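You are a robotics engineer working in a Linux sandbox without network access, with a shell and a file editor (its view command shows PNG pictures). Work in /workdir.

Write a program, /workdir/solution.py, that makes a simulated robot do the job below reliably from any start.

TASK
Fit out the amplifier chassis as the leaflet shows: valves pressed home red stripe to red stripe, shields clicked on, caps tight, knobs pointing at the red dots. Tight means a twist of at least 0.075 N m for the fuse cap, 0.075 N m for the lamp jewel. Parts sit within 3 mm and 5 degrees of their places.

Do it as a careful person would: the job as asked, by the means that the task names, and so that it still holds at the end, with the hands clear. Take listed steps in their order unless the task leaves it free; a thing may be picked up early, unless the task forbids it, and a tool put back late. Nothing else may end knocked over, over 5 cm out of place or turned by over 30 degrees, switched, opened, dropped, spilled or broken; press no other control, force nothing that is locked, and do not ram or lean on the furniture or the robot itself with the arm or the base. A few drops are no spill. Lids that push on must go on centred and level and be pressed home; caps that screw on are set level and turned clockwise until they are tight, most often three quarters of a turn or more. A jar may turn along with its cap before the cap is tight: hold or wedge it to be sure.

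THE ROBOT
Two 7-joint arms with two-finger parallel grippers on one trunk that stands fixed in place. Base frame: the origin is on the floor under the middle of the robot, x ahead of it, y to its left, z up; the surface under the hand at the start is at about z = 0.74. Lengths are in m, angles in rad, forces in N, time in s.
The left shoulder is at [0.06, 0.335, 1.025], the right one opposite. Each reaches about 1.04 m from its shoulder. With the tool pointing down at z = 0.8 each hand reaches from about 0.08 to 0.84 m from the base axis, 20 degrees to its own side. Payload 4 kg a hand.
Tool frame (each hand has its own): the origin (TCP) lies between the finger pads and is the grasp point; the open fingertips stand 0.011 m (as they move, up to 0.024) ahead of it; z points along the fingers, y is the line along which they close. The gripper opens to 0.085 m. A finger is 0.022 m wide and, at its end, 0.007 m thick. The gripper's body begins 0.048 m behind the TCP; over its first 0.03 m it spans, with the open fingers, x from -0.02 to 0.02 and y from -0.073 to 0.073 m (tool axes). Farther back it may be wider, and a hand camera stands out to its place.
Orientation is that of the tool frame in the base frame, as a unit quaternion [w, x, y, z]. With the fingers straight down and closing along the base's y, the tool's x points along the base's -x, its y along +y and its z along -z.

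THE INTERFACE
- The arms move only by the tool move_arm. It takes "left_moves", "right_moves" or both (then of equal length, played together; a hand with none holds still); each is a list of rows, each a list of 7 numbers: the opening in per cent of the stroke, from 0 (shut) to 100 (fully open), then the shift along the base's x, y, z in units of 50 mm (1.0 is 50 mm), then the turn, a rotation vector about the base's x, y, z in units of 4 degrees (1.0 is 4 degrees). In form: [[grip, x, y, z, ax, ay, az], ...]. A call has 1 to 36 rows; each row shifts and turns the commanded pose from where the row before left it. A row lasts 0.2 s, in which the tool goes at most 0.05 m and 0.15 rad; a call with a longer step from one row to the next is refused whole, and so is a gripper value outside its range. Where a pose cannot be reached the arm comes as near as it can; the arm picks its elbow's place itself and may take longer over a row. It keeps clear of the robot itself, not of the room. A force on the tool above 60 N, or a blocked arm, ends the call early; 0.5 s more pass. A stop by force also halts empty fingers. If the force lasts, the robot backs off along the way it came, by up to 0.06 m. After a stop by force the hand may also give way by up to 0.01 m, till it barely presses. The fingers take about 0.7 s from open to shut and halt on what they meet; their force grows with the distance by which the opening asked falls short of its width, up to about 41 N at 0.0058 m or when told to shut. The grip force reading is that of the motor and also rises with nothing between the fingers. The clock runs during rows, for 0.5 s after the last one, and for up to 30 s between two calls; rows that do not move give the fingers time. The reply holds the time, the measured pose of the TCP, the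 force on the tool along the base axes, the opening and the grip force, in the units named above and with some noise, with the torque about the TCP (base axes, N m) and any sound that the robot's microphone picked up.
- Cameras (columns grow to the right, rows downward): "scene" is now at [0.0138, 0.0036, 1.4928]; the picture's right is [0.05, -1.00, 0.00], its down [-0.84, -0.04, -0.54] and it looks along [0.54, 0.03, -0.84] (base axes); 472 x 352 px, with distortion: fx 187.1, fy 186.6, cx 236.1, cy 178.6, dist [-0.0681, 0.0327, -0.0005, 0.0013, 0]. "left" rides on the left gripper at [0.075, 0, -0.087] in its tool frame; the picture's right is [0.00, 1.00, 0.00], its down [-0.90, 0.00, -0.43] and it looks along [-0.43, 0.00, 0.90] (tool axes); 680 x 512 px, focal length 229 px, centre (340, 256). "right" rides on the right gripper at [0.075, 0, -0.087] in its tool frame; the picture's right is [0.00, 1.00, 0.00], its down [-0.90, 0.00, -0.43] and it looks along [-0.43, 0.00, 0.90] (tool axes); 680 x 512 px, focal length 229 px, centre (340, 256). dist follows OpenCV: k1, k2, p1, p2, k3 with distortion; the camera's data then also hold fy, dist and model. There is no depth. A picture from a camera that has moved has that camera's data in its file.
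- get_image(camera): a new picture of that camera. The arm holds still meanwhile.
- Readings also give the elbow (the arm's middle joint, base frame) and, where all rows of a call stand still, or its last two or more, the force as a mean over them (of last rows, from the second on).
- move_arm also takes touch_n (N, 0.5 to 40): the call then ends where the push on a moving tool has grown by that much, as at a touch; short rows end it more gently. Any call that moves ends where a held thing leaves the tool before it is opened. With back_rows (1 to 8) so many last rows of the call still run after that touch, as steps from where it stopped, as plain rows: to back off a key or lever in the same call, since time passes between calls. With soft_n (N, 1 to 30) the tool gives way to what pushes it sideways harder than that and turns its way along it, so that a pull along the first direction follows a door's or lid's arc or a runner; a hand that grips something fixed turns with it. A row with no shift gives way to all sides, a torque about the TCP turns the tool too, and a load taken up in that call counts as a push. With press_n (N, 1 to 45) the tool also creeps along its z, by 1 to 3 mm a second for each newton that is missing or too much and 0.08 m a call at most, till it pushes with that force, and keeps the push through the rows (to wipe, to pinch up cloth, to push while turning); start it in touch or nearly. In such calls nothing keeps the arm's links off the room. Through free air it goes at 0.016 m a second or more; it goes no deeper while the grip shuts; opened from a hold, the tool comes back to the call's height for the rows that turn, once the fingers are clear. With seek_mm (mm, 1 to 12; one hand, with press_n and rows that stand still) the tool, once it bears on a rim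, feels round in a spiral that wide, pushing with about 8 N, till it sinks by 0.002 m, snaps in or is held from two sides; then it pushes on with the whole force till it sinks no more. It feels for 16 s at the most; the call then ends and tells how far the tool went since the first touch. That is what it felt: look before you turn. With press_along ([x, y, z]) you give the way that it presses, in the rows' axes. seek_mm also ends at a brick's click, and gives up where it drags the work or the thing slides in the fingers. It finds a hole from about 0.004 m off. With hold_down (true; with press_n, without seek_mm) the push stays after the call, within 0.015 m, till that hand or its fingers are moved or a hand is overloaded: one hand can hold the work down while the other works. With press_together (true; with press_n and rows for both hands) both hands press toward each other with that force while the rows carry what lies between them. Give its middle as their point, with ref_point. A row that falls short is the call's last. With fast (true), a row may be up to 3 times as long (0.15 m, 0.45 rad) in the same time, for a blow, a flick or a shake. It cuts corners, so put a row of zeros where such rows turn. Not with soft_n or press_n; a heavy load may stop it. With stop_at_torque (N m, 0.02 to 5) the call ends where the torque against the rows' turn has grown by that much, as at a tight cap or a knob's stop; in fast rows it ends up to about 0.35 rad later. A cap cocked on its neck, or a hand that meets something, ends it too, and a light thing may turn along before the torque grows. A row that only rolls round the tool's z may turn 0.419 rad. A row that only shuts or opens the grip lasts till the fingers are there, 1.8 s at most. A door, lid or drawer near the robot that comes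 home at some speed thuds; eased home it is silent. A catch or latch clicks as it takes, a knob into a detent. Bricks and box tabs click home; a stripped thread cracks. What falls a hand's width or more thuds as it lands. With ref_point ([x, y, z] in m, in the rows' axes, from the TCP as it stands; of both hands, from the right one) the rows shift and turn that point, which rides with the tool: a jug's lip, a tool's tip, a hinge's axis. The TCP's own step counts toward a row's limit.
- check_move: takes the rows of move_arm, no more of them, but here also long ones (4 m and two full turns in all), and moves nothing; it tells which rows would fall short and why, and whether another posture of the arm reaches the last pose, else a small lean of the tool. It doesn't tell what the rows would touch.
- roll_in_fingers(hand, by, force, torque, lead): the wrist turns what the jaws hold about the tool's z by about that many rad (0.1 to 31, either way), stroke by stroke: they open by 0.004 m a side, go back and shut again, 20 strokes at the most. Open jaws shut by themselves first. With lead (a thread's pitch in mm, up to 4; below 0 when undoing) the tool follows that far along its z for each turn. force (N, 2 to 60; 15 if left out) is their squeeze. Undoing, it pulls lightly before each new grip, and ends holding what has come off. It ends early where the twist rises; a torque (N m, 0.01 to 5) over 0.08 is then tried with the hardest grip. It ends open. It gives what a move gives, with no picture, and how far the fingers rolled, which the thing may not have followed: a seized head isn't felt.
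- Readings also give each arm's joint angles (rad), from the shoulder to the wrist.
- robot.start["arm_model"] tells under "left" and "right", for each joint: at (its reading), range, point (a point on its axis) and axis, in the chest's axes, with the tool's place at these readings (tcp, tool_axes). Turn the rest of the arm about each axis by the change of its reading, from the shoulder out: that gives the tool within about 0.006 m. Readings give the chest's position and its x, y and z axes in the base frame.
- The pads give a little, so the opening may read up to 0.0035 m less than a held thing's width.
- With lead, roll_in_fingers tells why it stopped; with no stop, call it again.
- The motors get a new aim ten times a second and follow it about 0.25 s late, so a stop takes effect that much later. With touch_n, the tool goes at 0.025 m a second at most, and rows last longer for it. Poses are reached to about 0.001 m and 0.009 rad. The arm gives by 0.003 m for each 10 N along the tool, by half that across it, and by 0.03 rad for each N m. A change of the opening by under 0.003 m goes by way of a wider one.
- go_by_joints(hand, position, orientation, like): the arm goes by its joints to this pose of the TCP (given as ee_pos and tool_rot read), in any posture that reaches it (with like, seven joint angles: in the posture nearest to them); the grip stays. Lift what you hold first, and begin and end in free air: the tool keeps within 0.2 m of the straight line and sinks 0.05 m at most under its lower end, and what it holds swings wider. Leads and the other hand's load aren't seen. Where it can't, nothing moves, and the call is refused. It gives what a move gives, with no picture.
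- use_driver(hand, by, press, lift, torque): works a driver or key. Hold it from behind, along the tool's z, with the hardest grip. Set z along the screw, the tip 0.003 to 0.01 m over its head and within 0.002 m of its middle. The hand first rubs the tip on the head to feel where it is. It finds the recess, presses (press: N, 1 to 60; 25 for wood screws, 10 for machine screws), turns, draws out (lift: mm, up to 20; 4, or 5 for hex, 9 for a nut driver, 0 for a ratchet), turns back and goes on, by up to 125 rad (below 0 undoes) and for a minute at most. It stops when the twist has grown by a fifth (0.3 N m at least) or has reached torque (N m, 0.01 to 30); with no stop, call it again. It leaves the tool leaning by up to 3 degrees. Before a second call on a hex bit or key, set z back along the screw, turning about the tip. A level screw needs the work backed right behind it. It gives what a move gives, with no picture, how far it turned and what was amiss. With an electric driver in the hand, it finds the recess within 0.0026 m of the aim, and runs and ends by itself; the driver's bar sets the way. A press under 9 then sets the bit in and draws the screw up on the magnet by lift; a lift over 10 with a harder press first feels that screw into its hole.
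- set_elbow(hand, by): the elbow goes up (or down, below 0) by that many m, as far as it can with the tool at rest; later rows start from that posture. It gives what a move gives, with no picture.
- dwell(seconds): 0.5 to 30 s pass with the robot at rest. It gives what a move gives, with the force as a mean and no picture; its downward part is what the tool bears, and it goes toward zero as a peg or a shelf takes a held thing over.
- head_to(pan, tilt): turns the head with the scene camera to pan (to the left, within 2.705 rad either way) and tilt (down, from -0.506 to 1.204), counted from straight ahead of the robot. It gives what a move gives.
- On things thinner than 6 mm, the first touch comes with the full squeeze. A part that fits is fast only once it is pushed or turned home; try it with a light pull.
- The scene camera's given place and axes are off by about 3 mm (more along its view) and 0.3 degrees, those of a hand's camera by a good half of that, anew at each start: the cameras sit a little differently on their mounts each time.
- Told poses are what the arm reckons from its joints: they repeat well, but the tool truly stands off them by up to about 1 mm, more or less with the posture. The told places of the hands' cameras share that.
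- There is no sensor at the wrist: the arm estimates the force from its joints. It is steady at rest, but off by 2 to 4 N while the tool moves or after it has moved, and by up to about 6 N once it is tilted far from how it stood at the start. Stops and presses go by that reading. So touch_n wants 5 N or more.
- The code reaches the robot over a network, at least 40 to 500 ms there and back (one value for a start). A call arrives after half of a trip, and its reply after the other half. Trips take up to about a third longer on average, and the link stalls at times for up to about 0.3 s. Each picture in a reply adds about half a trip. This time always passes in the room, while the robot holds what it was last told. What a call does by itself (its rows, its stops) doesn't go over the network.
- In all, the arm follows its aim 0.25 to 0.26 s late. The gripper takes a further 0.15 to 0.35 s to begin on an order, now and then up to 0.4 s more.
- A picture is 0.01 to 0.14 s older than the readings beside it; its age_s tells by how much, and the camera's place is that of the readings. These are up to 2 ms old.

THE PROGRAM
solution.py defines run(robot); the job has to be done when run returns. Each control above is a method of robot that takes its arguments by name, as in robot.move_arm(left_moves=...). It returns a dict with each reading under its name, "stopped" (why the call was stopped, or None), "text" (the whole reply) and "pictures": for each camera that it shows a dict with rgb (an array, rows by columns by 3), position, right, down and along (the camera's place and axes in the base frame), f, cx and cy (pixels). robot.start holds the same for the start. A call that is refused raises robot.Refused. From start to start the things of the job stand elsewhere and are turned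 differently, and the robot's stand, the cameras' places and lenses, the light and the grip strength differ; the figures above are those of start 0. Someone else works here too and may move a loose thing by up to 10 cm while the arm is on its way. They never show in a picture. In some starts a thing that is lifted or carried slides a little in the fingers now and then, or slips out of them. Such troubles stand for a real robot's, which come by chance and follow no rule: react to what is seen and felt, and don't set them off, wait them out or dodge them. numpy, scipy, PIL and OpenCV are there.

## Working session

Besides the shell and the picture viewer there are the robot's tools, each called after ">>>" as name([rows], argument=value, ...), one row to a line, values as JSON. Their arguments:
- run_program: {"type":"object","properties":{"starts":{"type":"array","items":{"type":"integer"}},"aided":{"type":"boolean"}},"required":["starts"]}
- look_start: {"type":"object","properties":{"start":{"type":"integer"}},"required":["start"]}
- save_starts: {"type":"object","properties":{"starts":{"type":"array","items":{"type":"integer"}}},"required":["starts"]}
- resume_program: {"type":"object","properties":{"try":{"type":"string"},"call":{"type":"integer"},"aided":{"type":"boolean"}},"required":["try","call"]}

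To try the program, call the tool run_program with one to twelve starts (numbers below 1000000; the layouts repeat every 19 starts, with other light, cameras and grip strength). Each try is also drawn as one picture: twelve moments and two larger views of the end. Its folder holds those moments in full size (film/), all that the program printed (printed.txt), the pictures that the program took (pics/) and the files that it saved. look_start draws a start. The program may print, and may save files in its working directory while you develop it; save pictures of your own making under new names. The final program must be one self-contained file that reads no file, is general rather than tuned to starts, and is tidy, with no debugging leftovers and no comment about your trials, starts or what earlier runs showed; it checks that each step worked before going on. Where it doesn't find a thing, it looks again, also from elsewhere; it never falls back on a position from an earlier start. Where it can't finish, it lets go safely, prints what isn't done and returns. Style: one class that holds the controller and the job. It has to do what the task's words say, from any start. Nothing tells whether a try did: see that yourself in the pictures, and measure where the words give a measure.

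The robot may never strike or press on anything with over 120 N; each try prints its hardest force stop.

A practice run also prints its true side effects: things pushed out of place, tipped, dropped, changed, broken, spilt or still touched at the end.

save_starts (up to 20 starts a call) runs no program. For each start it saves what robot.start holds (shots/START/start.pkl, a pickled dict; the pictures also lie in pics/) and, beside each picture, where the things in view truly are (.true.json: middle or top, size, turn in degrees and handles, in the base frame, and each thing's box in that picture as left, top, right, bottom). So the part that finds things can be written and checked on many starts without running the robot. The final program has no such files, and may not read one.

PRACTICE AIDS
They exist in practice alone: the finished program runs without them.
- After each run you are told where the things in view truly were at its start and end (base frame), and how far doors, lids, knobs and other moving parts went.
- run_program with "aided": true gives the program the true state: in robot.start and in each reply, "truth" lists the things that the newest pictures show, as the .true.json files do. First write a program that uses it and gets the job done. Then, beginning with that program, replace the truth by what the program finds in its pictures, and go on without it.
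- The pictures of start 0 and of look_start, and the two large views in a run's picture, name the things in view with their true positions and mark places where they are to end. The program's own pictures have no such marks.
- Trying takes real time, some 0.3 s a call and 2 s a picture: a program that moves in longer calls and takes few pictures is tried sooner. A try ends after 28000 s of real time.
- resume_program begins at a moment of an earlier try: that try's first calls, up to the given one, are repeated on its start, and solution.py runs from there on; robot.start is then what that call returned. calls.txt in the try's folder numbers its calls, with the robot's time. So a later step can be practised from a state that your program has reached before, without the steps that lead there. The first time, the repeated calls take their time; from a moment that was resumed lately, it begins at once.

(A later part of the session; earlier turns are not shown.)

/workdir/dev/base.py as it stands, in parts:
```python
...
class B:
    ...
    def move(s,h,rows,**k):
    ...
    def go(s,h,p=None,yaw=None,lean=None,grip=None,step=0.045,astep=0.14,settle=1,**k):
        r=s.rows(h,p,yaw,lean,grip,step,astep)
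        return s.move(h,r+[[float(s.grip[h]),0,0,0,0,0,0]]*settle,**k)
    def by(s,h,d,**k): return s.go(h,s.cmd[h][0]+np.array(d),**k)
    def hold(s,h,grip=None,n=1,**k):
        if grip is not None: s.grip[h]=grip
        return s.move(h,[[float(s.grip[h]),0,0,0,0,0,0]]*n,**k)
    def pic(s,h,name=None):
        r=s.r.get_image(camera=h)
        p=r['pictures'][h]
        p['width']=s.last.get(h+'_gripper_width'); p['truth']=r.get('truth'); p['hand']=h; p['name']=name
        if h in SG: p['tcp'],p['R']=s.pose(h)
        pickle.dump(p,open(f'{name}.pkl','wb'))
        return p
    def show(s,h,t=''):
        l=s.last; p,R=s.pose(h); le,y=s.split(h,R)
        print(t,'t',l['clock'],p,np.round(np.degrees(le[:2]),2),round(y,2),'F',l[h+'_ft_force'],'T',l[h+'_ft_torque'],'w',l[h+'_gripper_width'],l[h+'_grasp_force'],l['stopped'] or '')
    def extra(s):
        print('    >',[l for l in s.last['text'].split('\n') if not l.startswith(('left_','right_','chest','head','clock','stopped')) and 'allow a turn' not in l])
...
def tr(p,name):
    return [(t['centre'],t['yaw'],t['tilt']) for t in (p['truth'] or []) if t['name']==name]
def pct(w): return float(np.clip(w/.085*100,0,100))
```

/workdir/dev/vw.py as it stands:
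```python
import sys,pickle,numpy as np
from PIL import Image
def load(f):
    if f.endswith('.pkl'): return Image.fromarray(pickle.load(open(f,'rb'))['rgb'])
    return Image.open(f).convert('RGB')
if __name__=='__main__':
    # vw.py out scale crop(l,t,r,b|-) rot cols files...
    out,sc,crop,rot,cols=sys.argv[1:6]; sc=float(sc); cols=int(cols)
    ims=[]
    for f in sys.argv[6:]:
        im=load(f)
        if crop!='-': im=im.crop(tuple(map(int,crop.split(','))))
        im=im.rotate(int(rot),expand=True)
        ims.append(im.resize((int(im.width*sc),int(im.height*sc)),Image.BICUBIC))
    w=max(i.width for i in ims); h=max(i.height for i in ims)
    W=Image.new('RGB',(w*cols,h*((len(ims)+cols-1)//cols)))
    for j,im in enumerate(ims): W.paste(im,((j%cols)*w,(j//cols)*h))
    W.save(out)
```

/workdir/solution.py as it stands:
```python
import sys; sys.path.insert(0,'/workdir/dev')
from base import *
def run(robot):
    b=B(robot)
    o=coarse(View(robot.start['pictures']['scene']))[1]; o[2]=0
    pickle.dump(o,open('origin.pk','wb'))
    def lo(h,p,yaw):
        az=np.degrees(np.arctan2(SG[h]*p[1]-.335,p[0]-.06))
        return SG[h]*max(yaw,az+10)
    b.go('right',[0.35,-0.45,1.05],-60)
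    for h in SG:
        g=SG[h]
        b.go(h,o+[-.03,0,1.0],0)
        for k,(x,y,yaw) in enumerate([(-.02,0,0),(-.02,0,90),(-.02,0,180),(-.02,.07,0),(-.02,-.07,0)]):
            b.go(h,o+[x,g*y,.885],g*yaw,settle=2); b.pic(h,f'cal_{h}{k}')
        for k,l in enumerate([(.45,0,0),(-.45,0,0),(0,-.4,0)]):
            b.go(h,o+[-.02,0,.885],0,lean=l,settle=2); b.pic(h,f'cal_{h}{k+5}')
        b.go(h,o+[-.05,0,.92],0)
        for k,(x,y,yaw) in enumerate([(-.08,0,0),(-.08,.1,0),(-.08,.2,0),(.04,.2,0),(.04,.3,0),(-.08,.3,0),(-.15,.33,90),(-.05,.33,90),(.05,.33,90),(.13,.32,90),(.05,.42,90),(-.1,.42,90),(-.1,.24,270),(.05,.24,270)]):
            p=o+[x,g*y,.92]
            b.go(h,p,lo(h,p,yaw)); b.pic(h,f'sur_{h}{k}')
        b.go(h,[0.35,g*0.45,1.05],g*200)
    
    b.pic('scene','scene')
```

View /workdir/v/a.png

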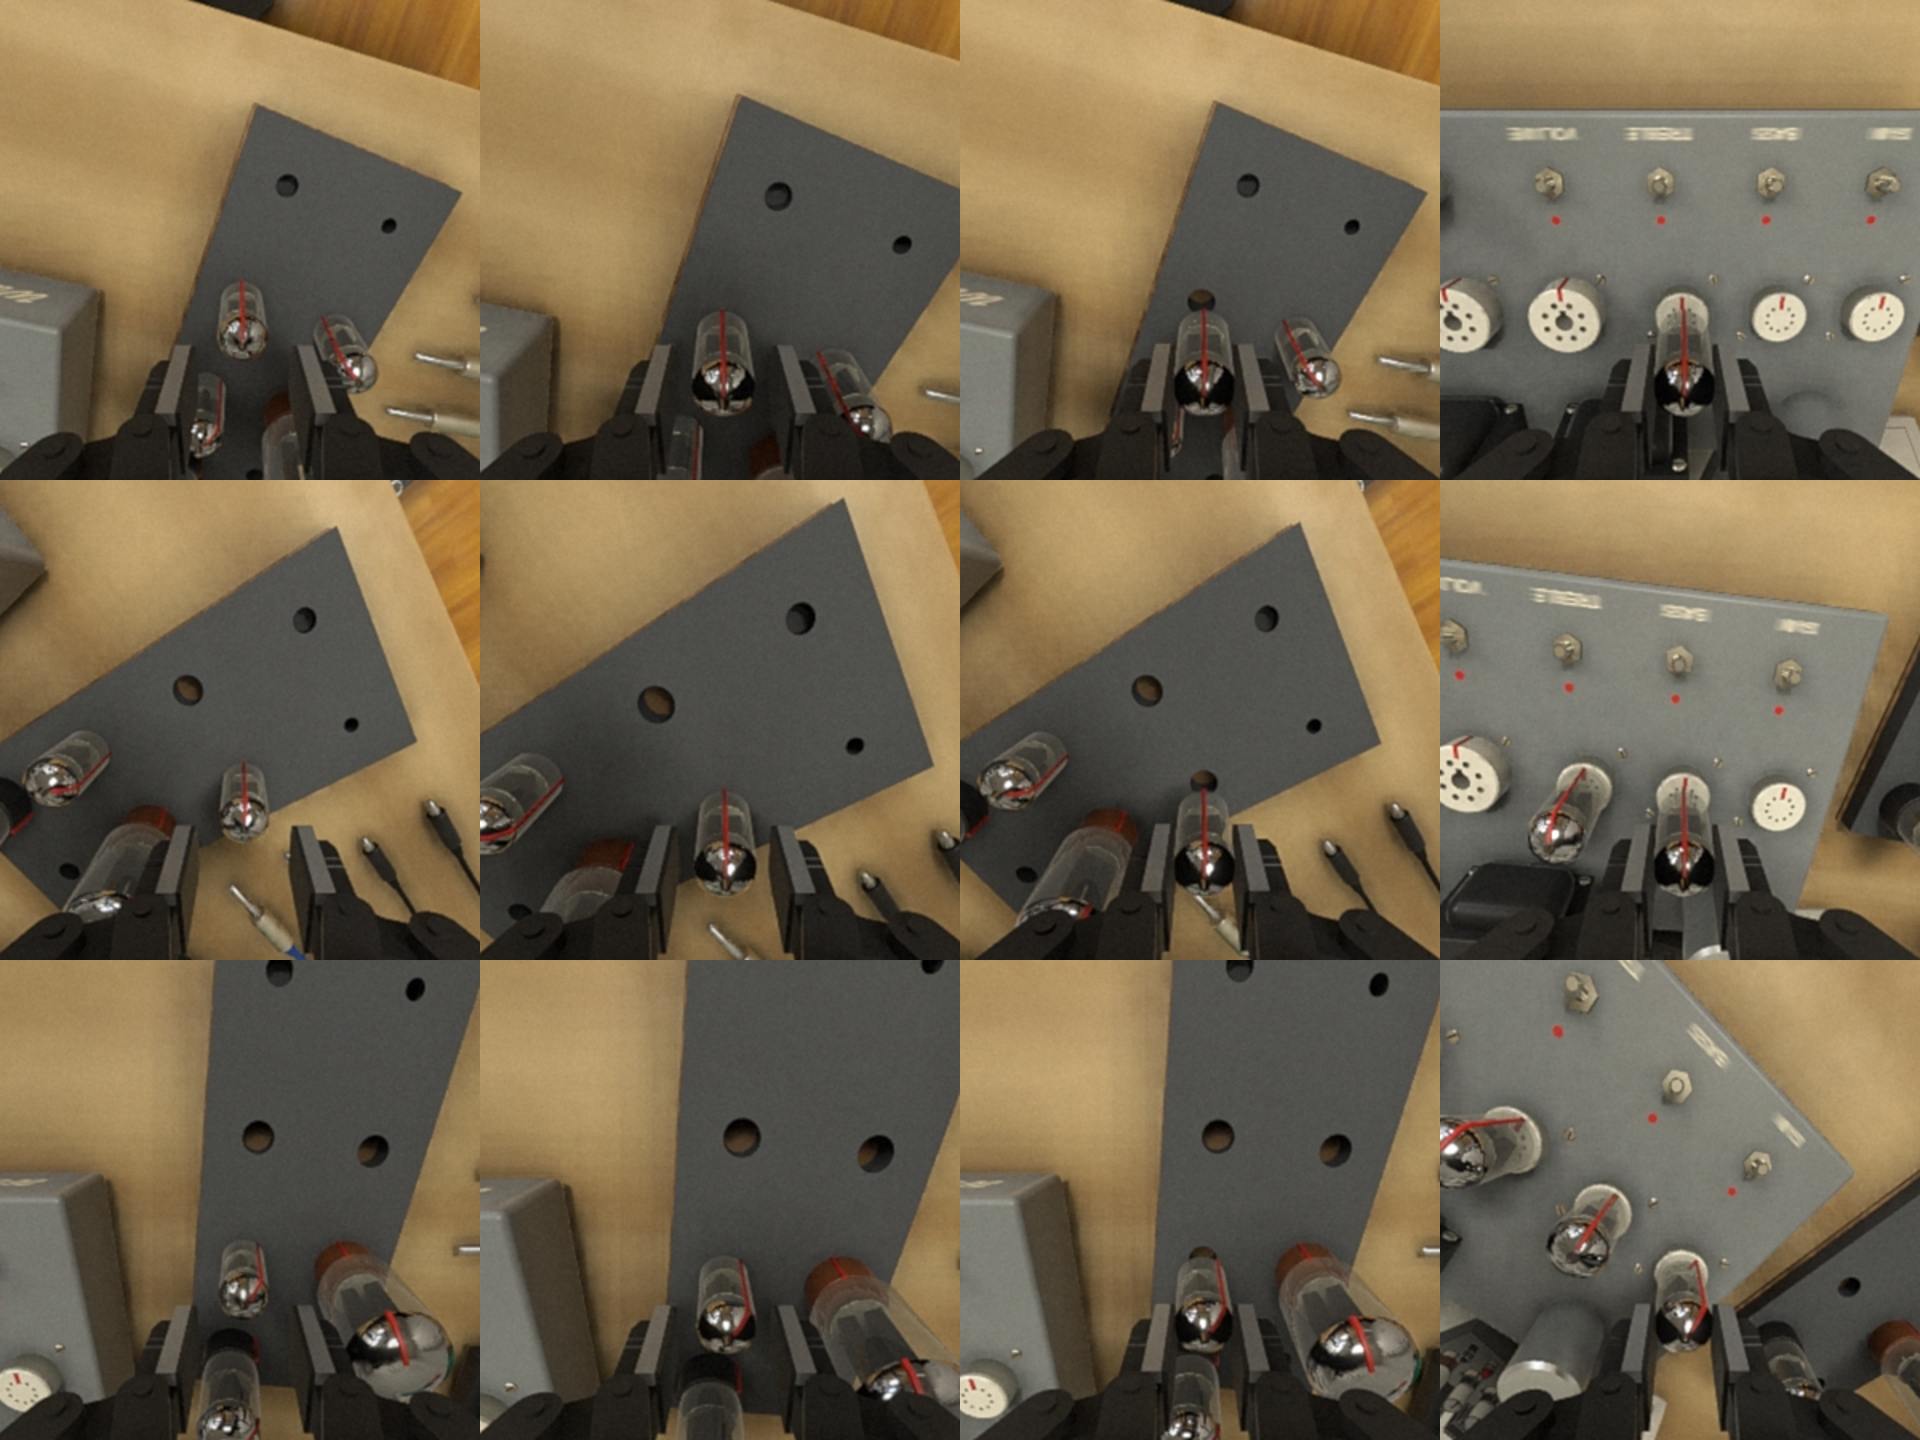

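>>> run_program(starts=[12,13,14,15,16,17,18], aided=true)

```text
start 12: the program ran to its end; ended at 119 s after 96 calls; force stops 0; side effects: none; picture: runs/010_start12/film.png
truly, at the start (base frame, m): fuse middle [0.375, 0.166, 0.76], turned -90.0 degrees; pilot bulb middle [0.341, -0.052, 0.753], turned -163.0 degrees; fuse cap middle [0.288, -0.18, 0.749], turned 111.0 degrees; lamp jewel middle [0.474, -0.365, 0.751], turned 151.0 degrees; small valve middle [0.499, 0.072, 0.776], turned 99.0 degrees; small valve middle [0.434, 0.166, 0.782], turned -30.0 degrees; small valve middle [0.399, 0.072, 0.776], turned 42.0 degrees; valve shield middle [0.553, -0.321, 0.773], turned -93.0 degrees; valve shield middle [0.682, -0.366, 0.773], turned -88.0 degrees; valve shield middle [0.507, -0.302, 0.773], turned -96.0 degrees; power valve middle [0.654, 0.185, 0.781], turned -106.0 degrees; power valve middle [0.55, 0.114, 0.787], turned -145.0 degrees; rectifier valve middle [0.492, 0.166, 0.794], turned -65.0 degrees; amplifier knob middle [0.328, -0.295, 0.748], turned -60.0 degrees; amplifier knob middle [0.336, -0.366, 0.748], turned 57.0 degrees; amplifier knob middle [0.332, -0.191, 0.748], turned 140.0 degrees
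truly, at the end (base frame, m): fuse middle [0.375, 0.166, 0.76], turned -90.0 degrees; pilot bulb middle [0.341, -0.052, 0.753], turned -163.0 degrees; fuse cap middle [0.288, -0.18, 0.749], turned 111.0 degrees; lamp jewel middle [0.474, -0.365, 0.751], turned 151.0 degrees; small valve middle [0.499, 0.072, 0.776], turned 99.0 degrees; small valve middle [0.434, 0.166, 0.782], turned -30.0 degrees; small valve middle [0.399, 0.072, 0.776], turned 42.0 degrees; valve shield middle [0.553, -0.321, 0.773], turned -93.0 degrees; valve shield middle [0.682, -0.366, 0.773], turned -88.0 degrees; valve shield middle [0.507, -0.302, 0.773], turned -96.0 degrees; power valve middle [0.654, 0.185, 0.781], turned -106.0 degrees; power valve middle [0.55, 0.114, 0.787], turned -145.0 degrees; rectifier valve middle [0.492, 0.166, 0.794], turned -65.0 degrees; amplifier knob middle [0.328, -0.295, 0.748], turned -60.0 degrees; amplifier knob middle [0.336, -0.366, 0.748], turned 57.0 degrees; amplifier knob middle [0.332, -0.191, 0.748], turned 140.0 degrees

start 13: the program ran to its end; ended at 115 s after 96 calls; force stops 0; side effects: none; picture: runs/010_start13/film.png
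truly, at the start (base frame, m): fuse middle [0.379, 0.263, 0.76], turned -89.0 degrees; pilot bulb middle [0.509, 0.311, 0.745], turned 101.0 degrees; fuse cap middle [0.395, -0.149, 0.749], turned -39.0 degrees; lamp jewel middle [0.373, -0.079, 0.751], turned 160.0 degrees; small valve middle [0.497, 0.214, 0.782], turned -124.0 degrees; small valve middle [0.504, 0.34, 0.75], turned -125.0 degrees; small valve middle [0.439, 0.212, 0.782], turned -69.0 degrees; valve shield middle [0.639, -0.246, 0.773], turned -86.0 degrees; valve shield middle [0.572, -0.259, 0.773], turned -43.0 degrees; valve shield middle [0.553, -0.195, 0.773], turned 88.0 degrees; power valve middle [0.685, 0.271, 0.781], turned 99.0 degrees; power valve middle [0.555, 0.215, 0.787], turned -144.0 degrees; rectifier valve middle [0.496, 0.266, 0.794], turned -64.0 degrees; amplifier knob middle [0.4, -0.204, 0.748], turned -99.0 degrees; amplifier knob middle [0.411, -0.253, 0.748], turned -139.0 degrees; amplifier knob middle [0.485, -0.22, 0.748], turned -46.0 degrees
truly, at the end (base frame, m): fuse middle [0.379, 0.263, 0.76], turned -89.0 degrees; pilot bulb middle [0.509, 0.311, 0.745], turned 101.0 degrees; fuse cap middle [0.395, -0.149, 0.749], turned -39.0 degrees; lamp jewel middle [0.373, -0.079, 0.751], turned 160.0 degrees; small valve middle [0.497, 0.214, 0.782], turned -124.0 degrees; small valve middle [0.504, 0.34, 0.75], turned -125.0 degrees; small valve middle [0.439, 0.212, 0.782], turned -69.0 degrees; valve shield middle [0.639, -0.246, 0.773], turned -86.0 degrees; valve shield middle [0.572, -0.259, 0.773], turned -43.0 degrees; valve shield middle [0.553, -0.195, 0.773], turned 88.0 degrees; power valve middle [0.685, 0.271, 0.781], turned 99.0 degrees; power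 valve middle [0.555, 0.215, 0.787], turned -144.0 degrees; rectifier valve middle [0.496, 0.266, 0.794], turned -64.0 degrees; amplifier knob middle [0.4, -0.204, 0.748], turned -99.0 degrees; amplifier knob middle [0.411, -0.253, 0.748], turned -139.0 degrees; amplifier knob middle [0.485, -0.22, 0.748], turned -46.0 degrees

start 14: the program ran to its end; ended at 141 s after 97 calls; force stops 0; side effects: none; picture: runs/010_start14/film.png
truly, at the start (base frame, m): fuse middle [0.425, 0.366, 0.76], turned -90.0 degrees; pilot bulb middle [0.38, 0.144, 0.753], turned -18.0 degrees; fuse cap middle [0.375, -0.184, 0.749], turned 169.0 degrees; lamp jewel middle [0.575, -0.165, 0.751], turned 116.0 degrees; small valve middle [0.542, 0.314, 0.782], turned -125.0 degrees; small valve middle [0.487, 0.407, 0.769], turned -13.0 degrees; small valve middle [0.484, 0.314, 0.782], turned -70.0 degrees; valve shield middle [0.706, -0.166, 0.773], turned 174.0 degrees; valve shield middle [0.63, -0.182, 0.773], turned 113.0 degrees; valve shield middle [0.614, -0.09, 0.773], turned -105.0 degrees; power valve middle [0.717, 0.366, 0.781], turned -44.0 degrees; power valve middle [0.644, 0.356, 0.781], turned 100.0 degrees; rectifier valve middle [0.541, 0.429, 0.773], turned -144.0 degrees; amplifier knob middle [0.487, -0.083, 0.748], turned -163.0 degrees; amplifier knob middle [0.517, -0.157, 0.748], turned 156.0 degrees; amplifier knob middle [0.394, -0.048, 0.748], turned -169.0 degrees
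truly, at the end (base frame, m): fuse middle [0.425, 0.366, 0.76], turned -90.0 degrees; pilot bulb middle [0.38, 0.144, 0.753], turned -18.0 degrees; fuse cap middle [0.375, -0.184, 0.749], turned 169.0 degrees; lamp jewel middle [0.575, -0.165, 0.751], turned 116.0 degrees; small valve middle [0.542, 0.314, 0.782], turned -125.0 degrees; small valve middle [0.487, 0.407, 0.769], turned -13.0 degrees; small valve middle [0.484, 0.314, 0.782], turned -70.0 degrees; valve shield middle [0.706, -0.166, 0.773], turned 174.0 degrees; valve shield middle [0.63, -0.182, 0.773], turned 113.0 degrees; valve shield middle [0.614, -0.09, 0.773], turned -105.0 degrees; power valve middle [0.717, 0.366, 0.781], turned -44.0 degrees; power valve middle [0.644, 0.356, 0.781], turned 100.0 degrees; rectifier valve middle [0.541, 0.429, 0.773], turned -144.0 degrees; amplifier knob middle [0.487, -0.083, 0.748], turned -163.0 degrees; amplifier knob middle [0.517, -0.157, 0.748], turned 156.0 degrees; amplifier knob middle [0.394, -0.048, 0.748], turned -169.0 degrees

start 15: the program ran to its end; ended at 141 s after 96 calls; force stops 0; side effects: none; picture: runs/010_start15/film.png
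truly, at the start (base frame, m): fuse middle [0.358, 0.266, 0.76], turned -91.0 degrees; pilot bulb middle [0.338, 0.315, 0.753], turned -45.0 degrees; fuse cap middle [0.294, -0.08, 0.749], turned -167.0 degrees; lamp jewel middle [0.278, -0.235, 0.751], turned -51.0 degrees; small valve middle [0.475, 0.213, 0.782], turned -126.0 degrees; small valve middle [0.409, 0.301, 0.769], turned -68.0 degrees; small valve middle [0.417, 0.213, 0.782], turned -71.0 degrees; valve shield middle [0.509, -0.26, 0.773], turned -108.0 degrees; valve shield middle [0.611, -0.258, 0.773], turned 46.0 degrees; valve shield middle [0.513, -0.202, 0.773], turned -76.0 degrees; power valve middle [0.68, 0.305, 0.781], turned -2.0 degrees; power valve middle [0.533, 0.212, 0.787], turned -146.0 degrees; rectifier valve middle [0.475, 0.265, 0.794], turned -66.0 degrees; amplifier knob middle [0.456, -0.221, 0.748], turned -73.0 degrees; amplifier knob middle [0.41, -0.186, 0.748], turned -166.0 degrees; amplifier knob middle [0.286, -0.138, 0.748], turned 152.0 degrees
truly, at the end (base frame, m): fuse middle [0.358, 0.266, 0.76], turned -91.0 degrees; pilot bulb middle [0.338, 0.315, 0.753], turned -45.0 degrees; fuse cap middle [0.294, -0.08, 0.749], turned -167.0 degrees; lamp jewel middle [0.278, -0.235, 0.751], turned -51.0 degrees; small valve middle [0.475, 0.213, 0.782], turned -126.0 degrees; small valve middle [0.409, 0.301, 0.769], turned -68.0 degrees; small valve middle [0.417, 0.213, 0.782], turned -71.0 degrees; valve shield middle [0.509, -0.26, 0.773], turned -108.0 degrees; valve shield middle [0.611, -0.258, 0.773], turned 46.0 degrees; valve shield middle [0.513, -0.202, 0.773], turned -76.0 degrees; power valve middle [0.68, 0.305, 0.781], turned -2.0 degrees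; power valve middle [0.533, 0.212, 0.787], turned -146.0 degrees; rectifier valve middle [0.475, 0.265, 0.794], turned -66.0 degrees; amplifier knob middle [0.456, -0.221, 0.748], turned -73.0 degrees; amplifier knob middle [0.41, -0.186, 0.748], turned -166.0 degrees; amplifier knob middle [0.286, -0.138, 0.748], turned 152.0 degrees

start 16: the program ran to its end; ended at 123 s after 97 calls; force stops 0; side effects: none; picture: runs/010_start16/film.png
truly, at the start (base frame, m): fuse middle [0.394, 0.363, 0.76], turned -90.0 degrees; pilot bulb middle [0.323, 0.316, 0.753], turned 125.0 degrees; fuse cap middle [0.383, 0.049, 0.749], turned 53.0 degrees; lamp jewel middle [0.335, -0.247, 0.751], turned -91.0 degrees; small valve middle [0.511, 0.311, 0.782], turned -125.0 degrees; small valve middle [0.453, 0.363, 0.782], turned -30.0 degrees; small valve middle [0.453, 0.311, 0.782], turned -70.0 degrees; valve shield middle [0.62, -0.093, 0.773], turned -91.0 degrees; valve shield middle [0.606, -0.15, 0.773], turned 21.0 degrees; valve shield middle [0.54, -0.091, 0.773], turned -85.0 degrees; power valve middle [0.639, 0.354, 0.781], turned -125.0 degrees; power valve middle [0.569, 0.312, 0.787], turned -145.0 degrees; rectifier valve middle [0.49, 0.464, 0.757], turned -13.0 degrees; amplifier knob middle [0.557, -0.166, 0.748], turned 114.0 degrees; amplifier knob middle [0.384, -0.199, 0.748], turned -55.0 degrees; amplifier knob middle [0.348, -0.064, 0.748], turned -141.0 degrees
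truly, at the end (base frame, m): fuse middle [0.394, 0.363, 0.76], turned -90.0 degrees; pilot bulb middle [0.323, 0.316, 0.753], turned 125.0 degrees; fuse cap middle [0.383, 0.049, 0.749], turned 53.0 degrees; lamp jewel middle [0.335, -0.247, 0.751], turned -91.0 degrees; small valve middle [0.511, 0.311, 0.782], turned -125.0 degrees; small valve middle [0.453, 0.363, 0.782], turned -30.0 degrees; small valve middle [0.453, 0.311, 0.782], turned -70.0 degrees; valve shield middle [0.62, -0.093, 0.773], turned -91.0 degrees; valve shield middle [0.606, -0.15, 0.773], turned 21.0 degrees; valve shield middle [0.54, -0.091, 0.773], turned -85.0 degrees; power valve middle [0.639, 0.354, 0.781], turned -125.0 degrees; power valve middle [0.569, 0.312, 0.787], turned -145.0 degrees; rectifier valve middle [0.49, 0.464, 0.757], turned -13.0 degrees; amplifier knob middle [0.557, -0.166, 0.748], turned 114.0 degrees; amplifier knob middle [0.384, -0.199, 0.748], turned -55.0 degrees; amplifier knob middle [0.348, -0.064, 0.748], turned -141.0 degrees

start 17: the program ran to its end; ended at 151 s after 96 calls; force stops 0; side effects: none; picture: runs/010_start17/film.png
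truly, at the start (base frame, m): fuse middle [0.525, 0.266, 0.76], turned -90.0 degrees; pilot bulb middle [0.518, 0.178, 0.753], turned 67.0 degrees; fuse cap middle [0.519, -0.182, 0.749], turned 70.0 degrees; lamp jewel middle [0.715, -0.314, 0.751], turned 96.0 degrees; small valve middle [0.642, 0.214, 0.782], turned -125.0 degrees; small valve middle [0.613, 0.328, 0.769], turned -47.0 degrees; small valve middle [0.55, 0.172, 0.776], turned -170.0 degrees; valve shield middle [0.709, -0.253, 0.773], turned -89.0 degrees; valve shield middle [0.771, -0.307, 0.773], turned 159.0 degrees; valve shield middle [0.698, -0.207, 0.773], turned -103.0 degrees; power valve middle [0.794, 0.253, 0.781], turned -67.0 degrees; power valve middle [0.7, 0.214, 0.787], turned -145.0 degrees; rectifier valve middle [0.642, 0.266, 0.794], turned -65.0 degrees; amplifier knob middle [0.629, -0.212, 0.748], turned -58.0 degrees; amplifier knob middle [0.564, -0.248, 0.748], turned 5.0 degrees; amplifier knob middle [0.614, -0.271, 0.748], turned -80.0 degrees
truly, at the end (base frame, m): fuse middle [0.525, 0.266, 0.76], turned -90.0 degrees; pilot bulb middle [0.518, 0.178, 0.753], turned 67.0 degrees; fuse cap middle [0.519, -0.182, 0.749], turned 70.0 degrees; lamp jewel middle [0.715, -0.314, 0.751], turned 96.0 degrees; small valve middle [0.642, 0.214, 0.782], turned -125.0 degrees; small valve middle [0.613, 0.328, 0.769], turned -47.0 degrees; small valve middle [0.55, 0.172, 0.776], turned -170.0 degrees; valve shield middle [0.709, -0.253, 0.773], turned -89.0 degrees; valve shield middle [0.771, -0.307, 0.773], turned 159.0 degrees; valve shield middle [0.698, -0.207, 0.773], turned -103.0 degrees; power valve middle [0.794, 0.253, 0.781], turned -67.0 degrees; power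 valve middle [0.7, 0.214, 0.787], turned -145.0 degrees; rectifier valve middle [0.642, 0.266, 0.794], turned -65.0 degrees; amplifier knob middle [0.629, -0.212, 0.748], turned -58.0 degrees; amplifier knob middle [0.564, -0.248, 0.748], turned 5.0 degrees; amplifier knob middle [0.614, -0.271, 0.748], turned -80.0 degrees

start 18: the program ran to its end; ended at 132 s after 96 calls; force stops 0; side effects: none; picture: runs/010_start18/film.png
truly, at the start (base frame, m): fuse middle [0.57, 0.218, 0.76], turned -88.0 degrees; pilot bulb middle [0.55, -0.134, 0.753], turned 70.0 degrees; fuse cap middle [0.51, -0.226, 0.749], turned -95.0 degrees; lamp jewel middle [0.545, -0.167, 0.751], turned -179.0 degrees; small valve middle [0.689, 0.171, 0.782], turned -123.0 degrees; small valve middle [0.629, 0.22, 0.782], turned -28.0 degrees; small valve middle [0.631, 0.168, 0.782], turned -68.0 degrees; valve shield middle [0.834, -0.326, 0.773], turned -177.0 degrees; valve shield middle [0.782, -0.325, 0.773], turned 80.0 degrees; valve shield middle [0.738, -0.272, 0.773], turned 100.0 degrees; power valve middle [0.814, 0.277, 0.781], turned 23.0 degrees; power valve middle [0.747, 0.173, 0.787], turned -143.0 degrees; rectifier valve middle [0.686, 0.223, 0.794], turned -63.0 degrees; amplifier knob middle [0.649, -0.292, 0.748], turned -28.0 degrees; amplifier knob middle [0.729, -0.336, 0.748], turned 89.0 degrees; amplifier knob middle [0.613, -0.244, 0.748], turned -31.0 degrees
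truly, at the end (base frame, m): fuse middle [0.57, 0.218, 0.76], turned -88.0 degrees; pilot bulb middle [0.55, -0.134, 0.753], turned 70.0 degrees; fuse cap middle [0.51, -0.226, 0.749], turned -95.0 degrees; lamp jewel middle [0.545, -0.167, 0.751], turned -179.0 degrees; small valve middle [0.689, 0.171, 0.782], turned -123.0 degrees; small valve middle [0.629, 0.22, 0.782], turned -28.0 degrees; small valve middle [0.631, 0.168, 0.782], turned -68.0 degrees; valve shield middle [0.834, -0.326, 0.773], turned -177.0 degrees; valve shield middle [0.782, -0.325, 0.773], turned 80.0 degrees; valve shield middle [0.738, -0.272, 0.773], turned 100.0 degrees; power valve middle [0.814, 0.277, 0.781], turned 23.0 degrees; power valve middle [0.747, 0.173, 0.787], turned -143.0 degrees; rectifier valve middle [0.686, 0.223, 0.794], turned -63.0 degrees; amplifier knob middle [0.649, -0.292, 0.748], turned -28.0 degrees; amplifier knob middle [0.729, -0.336, 0.748], turned 89.0 degrees; amplifier knob middle [0.613, -0.244, 0.748], turned -31.0 degrees
```

```bash
cd /workdir; python3 dev/vw.py v/a.png 1 - 180 3 runs/010_start12/sur_left{1,2,3,5}.pkl runs/010_start12/sur_right{2,3,5}.pkl runs/010_start14/sur_left{5,8}.pkl
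```

```text
(no output)
```

View /workdir/v/a.png

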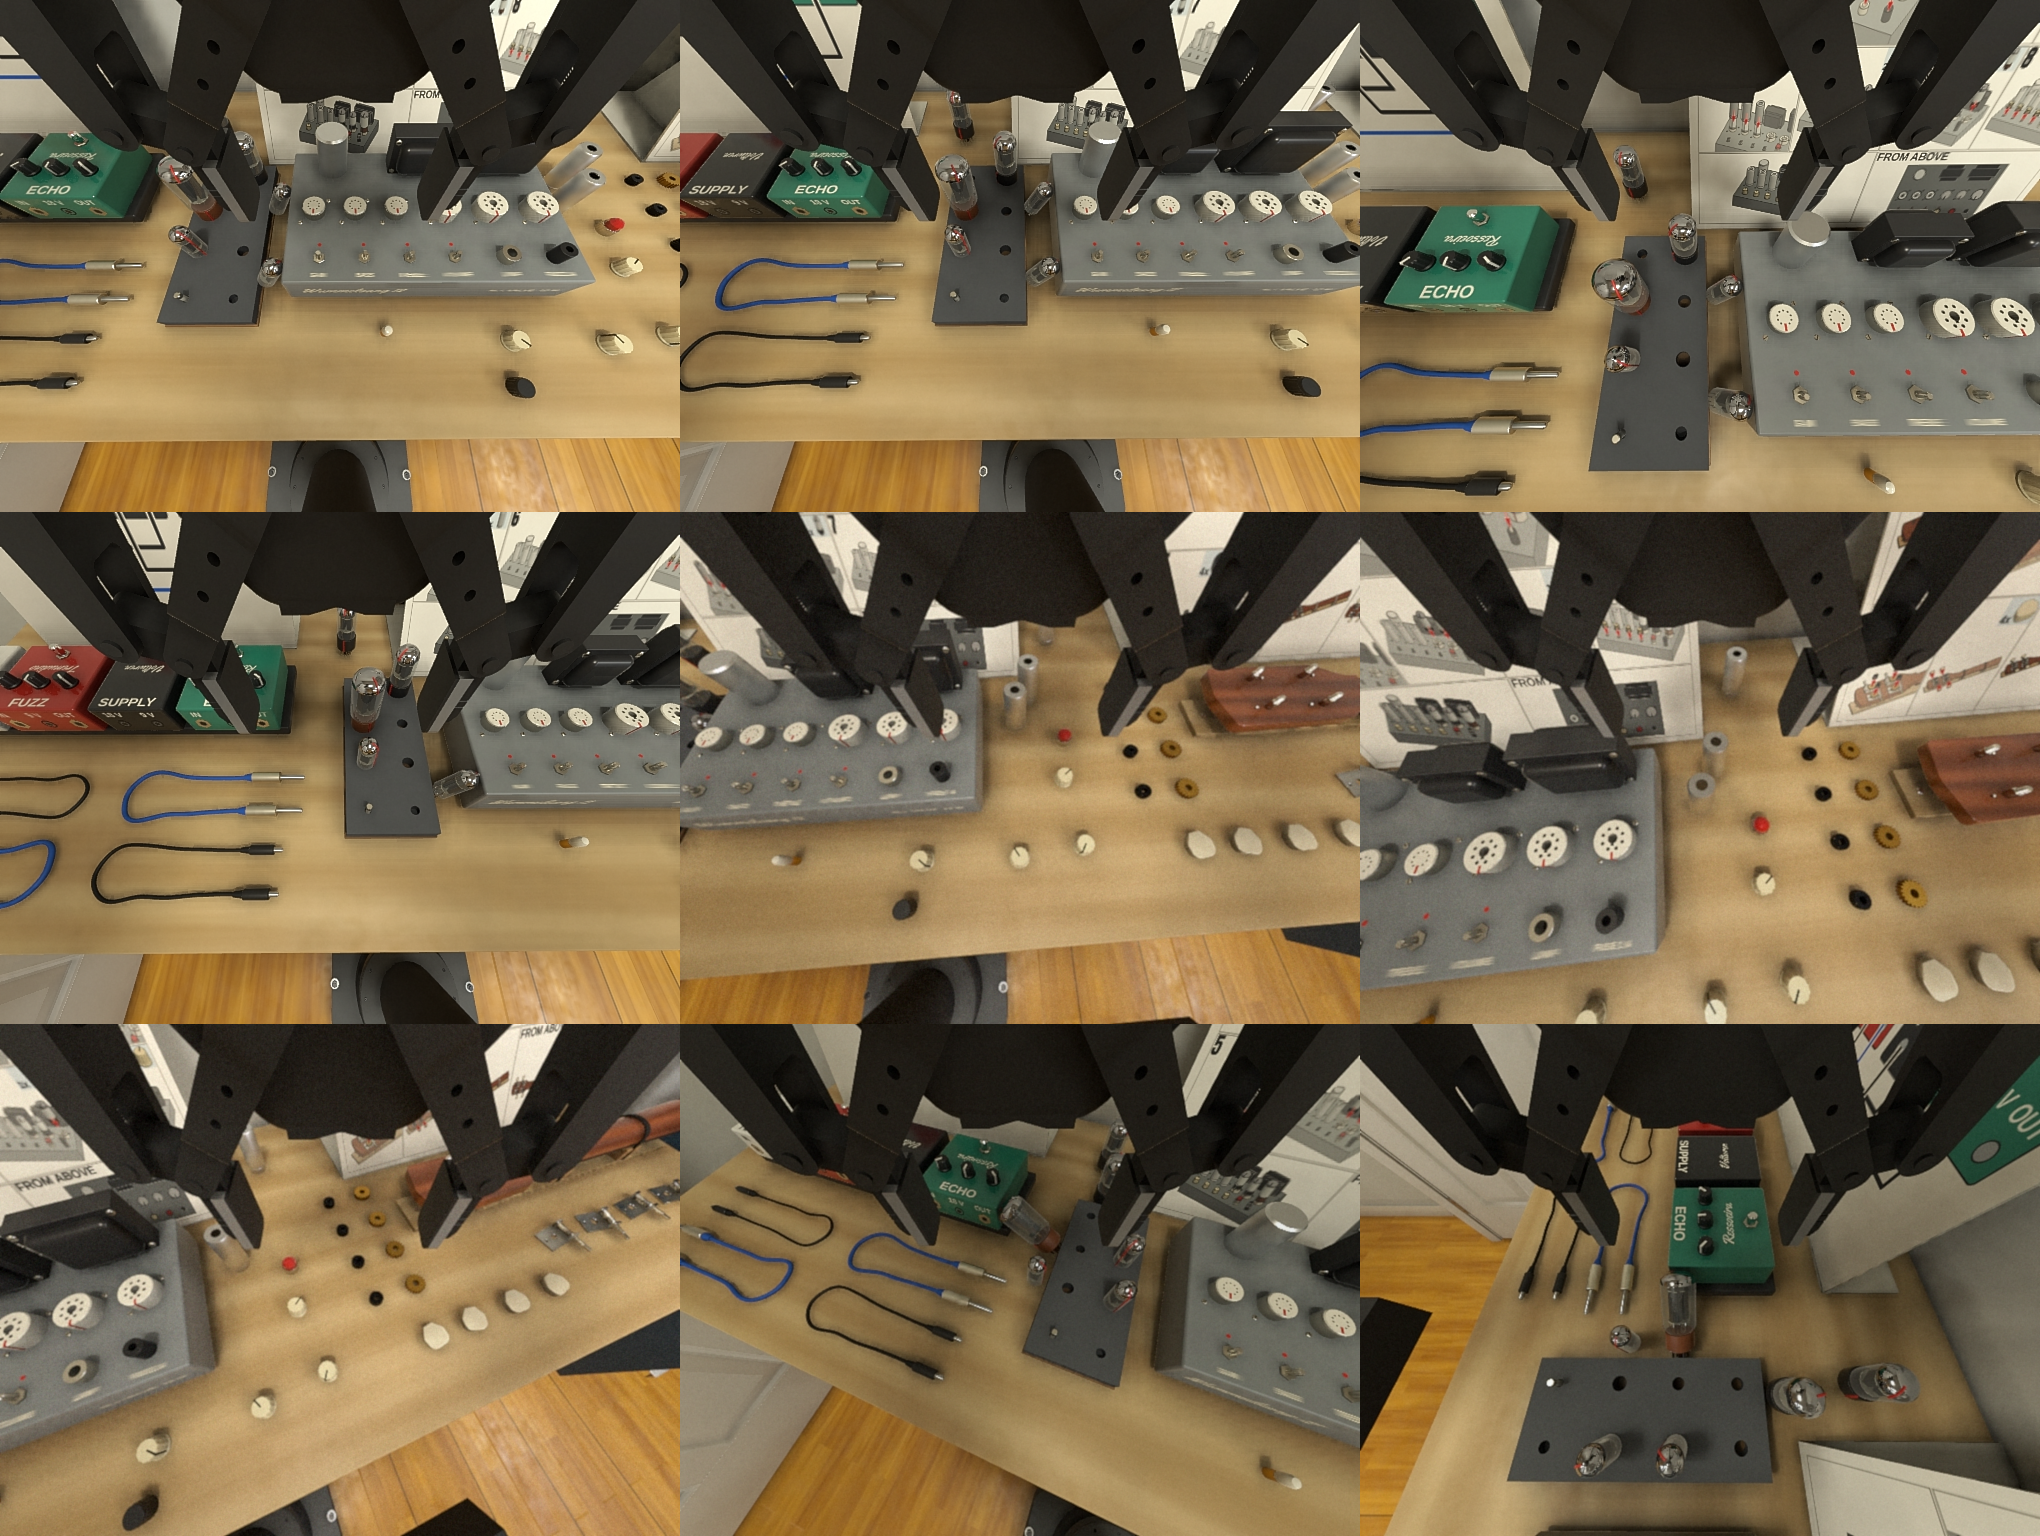

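```bash
cd /workdir; cat > dev/truth.py <<'E'
import sys,glob,pickle,json,numpy as np
def folder(k):
    return glob.glob(f'/workdir/runs/0[01][056]_start{k}')[0] if k not in (0,) else '/workdir/runs/005_start0'
PARTS=['fuse','pilot bulb','fuse cap','lamp jewel','small valve','valve shield','power valve','rectifier valve','amplifier knob']
def truth(k):
    out=[]
    for f in sorted(glob.glob(folder(k)+'/sur_*.pkl')):
        for t in pickle.load(open(f,'rb'))['truth'] or []:
            if not any(o['name']==t['name'] and np.linalg.norm(np.subtract(o.get('centre',o.get('top')),t.get('centre',t.get('top'))))<.005 for o in out): out.append(t)
    return out
if __name__=='__main__':
    T={k:truth(k) for k in range(19)}
    pickle.dump(T,open('/workdir/dev/T.pk','wb'))
    print([sum(t['name'] in PARTS for t in T[k]) for k in T])
    for t in T[0]: print({a:b for a,b in t.items() if a not in ('box',)})
E
python3 dev/truth.py; tail -5 runs/009_start0/calls.txt; grep -n "turn" -A1 runs/009_start0/printed.txt | head -30
```

```text
[17, 16, 16, 16, 16, 16, 16, 16, 17, 17, 17, 17, 17, 17, 17, 16, 16, 16, 17]
{'name': 'fuse', 'centre': [0.36, 0.288, 0.76], 'size': [0.006, 0.006, 0.032], 'yaw': -96.0, 'tilt': 0, 'foot_top_z': [0.744, 0.776]}
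{'name': 'pilot bulb', 'centre': [0.331, 0.006, 0.753], 'size': [0.01, 0.01, 0.027], 'yaw': -172.0, 'tilt': 0, 'foot_top_z': [0.74, 0.767]}
{'name': 'fuse cap', 'centre': [0.329, -0.244, 0.749], 'size': [0.018, 0.018, 0.018], 'yaw': -155.0, 'tilt': 0, 'foot_top_z': [0.74, 0.758]}
{'name': 'lamp jewel', 'centre': [0.387, -0.133, 0.751], 'size': [0.021, 0.021, 0.022], 'yaw': 12.0, 'tilt': 0, 'foot_top_z': [0.74, 0.762]}
{'name': 'small valve', 'centre': [0.471, 0.223, 0.782], 'size': [0.021, 0.021, 0.058], 'yaw': -131.0, 'tilt': 0, 'foot_top_z': [0.753, 0.811]}
{'name': 'small valve', 'centre': [0.419, 0.281, 0.782], 'size': [0.021, 0.021, 0.058], 'yaw': -36.0, 'tilt': 0, 'foot_top_z': [0.753, 0.811]}
{'name': 'small valve', 'centre': [0.413, 0.23, 0.782], 'size': [0.021, 0.021, 0.058], 'yaw': -76.0, 'tilt': 0, 'foot_top_z': [0.753, 0.811]}
{'name': 'valve shield', 'centre': [0.728, -0.268, 0.773], 'size': [0.028, 0.028, 0.067], 'yaw': -94.0, 'tilt': 0, 'foot_top_z': [0.74, 0.807]}
{'name': 'valve shield', 'centre': [0.617, -0.303, 0.773], 'size': [0.028, 0.028, 0.067], 'yaw': 28.0, 'tilt': 0, 'foot_top_z': [0.74, 0.807]}
{'name': 'valve shield', 'centre': [0.612, -0.249, 0.773], 'size': [0.028, 0.028, 0.067], 'yaw': 105.0, 'tilt': 0, 'foot_top_z': [0.74, 0.807]}
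{'name': 'power valve', 'centre': [0.65, 0.306, 0.781], 'size': [0.031, 0.031, 0.082], 'yaw': -165.0, 'tilt': 0, 'foot_top_z': [0.74, 0.822]}
{'name': 'power valve', 'centre': [0.528, 0.217, 0.787], 'size': [0.031, 0.031, 0.082], 'yaw': -151.0, 'tilt': 0, 'foot_top_z': [0.746, 0.828]}
{'name': 'rectifier valve', 'centre': [0.476, 0.275, 0.794], 'size': [0.036, 0.036, 0.096], 'yaw': -71.0, 'tilt': 0, 'foot_top_z': [0.746, 0.842]}
{'name': 'amplifier knob', 'centre': [0.489, -0.204, 0.748], 'size': [0.021, 0.021, 0.017], 'yaw': -55.0, 'tilt': 0, 'foot_top_z': [0.74, 0.757]}
{'name': 'amplifier knob', 'centre': [0.534, -0.195, 0.748], 'size': [0.021, 0.021, 0.017], 'yaw': -132.0, 'tilt': 0, 'foot_top_z': [0.74, 0.757]}
{'name': 'amplifier knob', 'centre': [0.422, -0.249, 0.748], 'size': [0.021, 0.021, 0.017], 'yaw': -169.0, 'tilt': 0, 'foot_top_z': [0.74, 0.757]}
{'name': 'amplifier knob', 'centre': [0.4, -0.175, 0.748], 'size': [0.021, 0.021, 0.017], 'yaw': 20.0, 'tilt': 0, 'foot_top_z': [0.74, 0.757]}
{'name': 'brass gear', 'centre': [0.554, -0.405, 0.744], 'size': [0.024, 0.023, 0.008], 'yaw': -90.0, 'tilt': 0, 'foot_top_z': [0.74, 0.748]}
{'name': 'brass gear', 'centre': [0.61, -0.405, 0.744], 'size': [0.024, 0.023, 0.008], 'yaw': -90.0, 'tilt': 0, 'foot_top_z': [0.74, 0.748]}
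{'name': 'brass gear', 'centre': [0.442, -0.405, 0.744], 'size': [0.024, 0.023, 0.008], 'yaw': -90.0, 'tilt': 0, 'foot_top_z': [0.74, 0.748]}
{'name': 'tuning button', 'centre': [0.377, -0.445, 0.744], 'size': [0.027, 0.009, 0.027], 'yaw': -102.0, 'tilt': 90, 'foot_top_z': [0.74, 0.749]}
{'name': 'black thumb nut', 'centre': [0.554, -0.35, 0.745], 'size': [0.018, 0.018, 0.01], 'yaw': -90.0, 'tilt': 0, 'foot_top_z': [0.74, 0.75]}
181 325.4 s move_arm
182 325.7 s get_image
183 327.6 s move_arm
184 329.7 s move_arm
185 330.0 s get_image
2:turn t 161.1 [ 0.4568 -0.1222  0.8416] [-0.11  0.23] -3.9 F [-1.2, 1.0, -0.7] T [-0.06, -0.31, -0.16] w 0.0175 14.8 
3-    [([0.457, -0.122, 0.824], -86.0, 0)]
4:turn t 163.5 [ 0.4568 -0.1222  0.8417] [0.06 0.22] -28.13 F [0.4, 2.0, -1.3] T [-0.28, 0.06, -0.19] w 0.0175 14.7 
5-    [([0.457, -0.122, 0.824], -109.0, 0)]
6:turn t 165.8 [ 0.4569 -0.1223  0.8413] [0.15 0.31] -51.95 F [-2.1, 0.0, -0.3] T [-0.08, -0.19, -0.12] w 0.0175 14.9 
7-    [([0.457, -0.122, 0.824], -132.0, 0)]
8:turn t 168.1 [ 0.4569 -0.1222  0.8412] [0.07 0.09] -75.87 F [0.5, 2.0, -1.4] T [-0.4, 0.08, -0.15] w 0.0175 15.5 
9-    [([0.457, -0.122, 0.824], -156.0, 0)]
10:turn t 170.4 [ 0.4568 -0.1223  0.8412] [ 0.31 -0.19] -99.82 F [0.0, -0.7, -1.2] T [0.17, -0.06, -0.19] w 0.0175 14.5 
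11-    [([0.457, -0.122, 0.824], -179.0, 0)]
12:turn t 172.8 [ 0.4568 -0.1223  0.8411] [ 0.36 -0.19] -123.69 F [-1.8, 3.9, -1.2] T [-0.37, -0.24, -0.11] w 0.0175 15.3 
13-    [([0.457, -0.122, 0.824], 158.0, 0)]
14:turn t 175.1 [ 0.4568 -0.1223  0.8411] [ 0.28 -0.16] -147.95 F [-1.7, 1.1, -0.9] T [-0.17, -0.2, -0.1] w 0.0175 15.0 
15-    [([0.457, -0.122, 0.824], 134.0, 0)]
16:turn t 177.4 [ 0.4568 -0.1222  0.841 ] [ 0.14 -0.33] -172.09 F [0.3, 0.8, -2.9] T [-0.1, 0.06, -0.15] w 0.0175 15.0 
17-    [([0.457, -0.122, 0.824], 110.0, 0)]
18:turn t 179.8 [ 0.4567 -0.1222  0.8409] [-0.05 -0.34] -196.1 F [-1.9, 0.0, 2.1] T [0.06, -0.34, -0.07] w 0.0175 14.7 
19-    [([0.457, -0.122, 0.824], 86.0, 0)]
```

```bash
cd /workdir; cat > dev/e7.py <<'E'
import sys; sys.path.insert(0,'/workdir/dev')
from base import *
def near(p,name,T):
    t=[x for x in tr(p,name) if np.hypot(x[0][0]-T[0],x[0][1]-T[1])<.02]; print('     truth',t)
def run(robot):
    b=B(robot); C=pickle.load(open('/workdir/dev/C0.pk','rb'))
    h='left'; o=C[h][1]; b.grip[h]=pct(.029)
    for name,xy,yaw,gy,foot,top,d,tgt,err in [('rectifier valve',(.476,.275),-71,19,.746,.842,.036,(0,-.122,.015),0),('power valve',(.528,.217),-151,29,.746,.828,.031,(0,-.068,.015),0),('power valve',(.650,.306),-165,15,.740,.822,.031,(0,-.018,.015),8)]:
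        ztip=top-.03; n=f'pv{yaw}_'
        b.go(h,[*b.cmd[h][0][:2],.96]); b.go(h,[*xy,.96],gy,grip=pct(d+.012)); b.go(h,[*xy,top+.034]); b.pic(h,n+'0')
        b.go(h,[*xy,ztip+.024],step=.02); b.pic(h,n+'1'); b.show(h,'at')
        b.hold(h,pct(d-.004),2); b.show(h,'grip')
        b.by(h,[0,0,.03],step=.01); b.show(h,'lift'); b.extra(); b.pic(h,n+'3')
        L=ztip+.024-foot
        b.go(h,[*xy,.96]); T=o+tgt; py=gy-90-yaw+err
        b.go(h,[T[0],T[1],.96],py); b.go(h,T+[0,0,L+.004]); b.show(h,'hover'); print(T,L); near(b.pic(h,n+'4'),name,T)
        b.go(h,T+[0,0,L-.02],step=.002,touch_n=6); b.show(h,'touch'); b.extra(); near(b.pic(h,n+'5'),name,T)
        for f in (12,22,32):
            b.move(h,[[b.grip[h],0,0,0,0,0,0]]*5,press_n=f); b.show(h,f'press{f}'); b.extra(); near(b.pic(h,n+'6'),name,T)
            if 'heard' in b.last['text']: break
        b.hold(h,pct(d+.008),2); b.show(h,'open'); b.by(h,[0,0,.06],step=.015); b.extra(); near(b.pic(h,n+'7'),name,T)
    b.go(h,[*b.cmd[h][0][:2],.98]); b.go(h,[.35,.45,1.05],60)
    h='right'; o=C[h][1]
    for name,xy,gy,foot,top,d,tgt in [('valve shield',(.612,-.249),-10,.74,.807,.028,(0,.035,0)),('valve shield',(.617,-.303),-10,.74,.807,.028,(0,.08,0)),('valve shield',(.728,-.268),-10,.74,.807,.028,(0,.125,0))]:
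        ztip=top-.024; n=f'sh{tgt[1]}_'
        b.go(h,[*b.cmd[h][0][:2],.98]); b.go(h,[*xy,.98],gy,grip=pct(d+.01)); b.go(h,[*xy,top+.034]); b.pic(h,n+'0')
        b.go(h,[*xy,ztip+.024],step=.02); b.pic(h,n+'1'); b.show(h,'at')
        b.hold(h,pct(d-.004),2); b.show(h,'grip')
        b.by(h,[0,0,.03],step=.01); b.show(h,'lift'); b.extra(); b.pic(h,n+'3')
        L=ztip+.024-foot
        b.go(h,[*xy,.98]); T=o+tgt
        b.go(h,[T[0],T[1],.98],-80); b.go(h,T+[0,0,L+.07]); b.show(h,'hover'); print(T,L); near(b.pic(h,n+'4'),name,T)
        b.go(h,T+[0,0,L-.004],step=.004,touch_n=6); b.show(h,'touch'); b.extra(); near(b.pic(h,n+'5'),name,T)
        for f in (10,18,28):
            b.move(h,[[b.grip[h],0,0,0,0,0,0]]*5,press_n=f); b.show(h,f'press{f}'); b.extra(); near(b.pic(h,n+'6'),name,T)
            if 'heard' in b.last['text']: break
        b.hold(h,pct(d+.008),2); b.show(h,'open'); b.by(h,[0,0,.06],step=.015); b.extra(); near(b.pic(h,n+'7'),name,T)
    for name,xy,yaw,gy,foot,top,d,tgt,err in [('amplifier knob',(.489,-.204),-55,-55,.74,.757,.021,(-.058,.118,0),0),('amplifier knob',(.422,-.249),-169,-169,.74,.757,.021,(-.058,.072,0),8),('amplifier knob',(.4,-.175),20,-160,.74,.757,.021,(-.058,.026,0),20)]:
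        ztip=top-.013; n=f'kn{tgt[1]}_'
        b.go(h,[*b.cmd[h][0][:2],.94]); b.go(h,[*xy,.94],gy,grip=pct(d+.01)); b.go(h,[*xy,top+.034]); b.pic(h,n+'0')
        b.go(h,[*xy,ztip+.024],step=.02); b.pic(h,n+'1'); b.show(h,'at')
        b.hold(h,pct(d-.004),2); b.show(h,'grip')
        b.by(h,[0,0,.03],step=.01); b.show(h,'lift'); b.extra(); b.pic(h,n+'3')
        L=ztip+.024-foot
        b.go(h,[*xy,.94]); T=o+tgt; py=-((-(gy-90-yaw+err))%360)
        b.go(h,[T[0],T[1],.94],py); b.go(h,T+[0,0,L+.017]); b.show(h,'hover'); print(T,L); near(b.pic(h,n+'4'),name,T)
        b.go(h,T+[0,0,L-.004],step=.002,touch_n=6); b.show(h,'touch'); b.extra(); near(b.pic(h,n+'5'),name,T)
        for f in (10,18,28):
            b.move(h,[[b.grip[h],0,0,0,0,0,0]]*5,press_n=f); b.show(h,f'press{f}'); b.extra(); near(b.pic(h,n+'6'),name,T)
            if 'heard' in b.last['text']: break
        b.hold(h,pct(d+.008),2); b.show(h,'open'); b.by(h,[0,0,.06],step=.015); b.extra(); near(b.pic(h,n+'7'),name,T)
E
cp dev/e7.py solution.py
```

```text
(no output)
```

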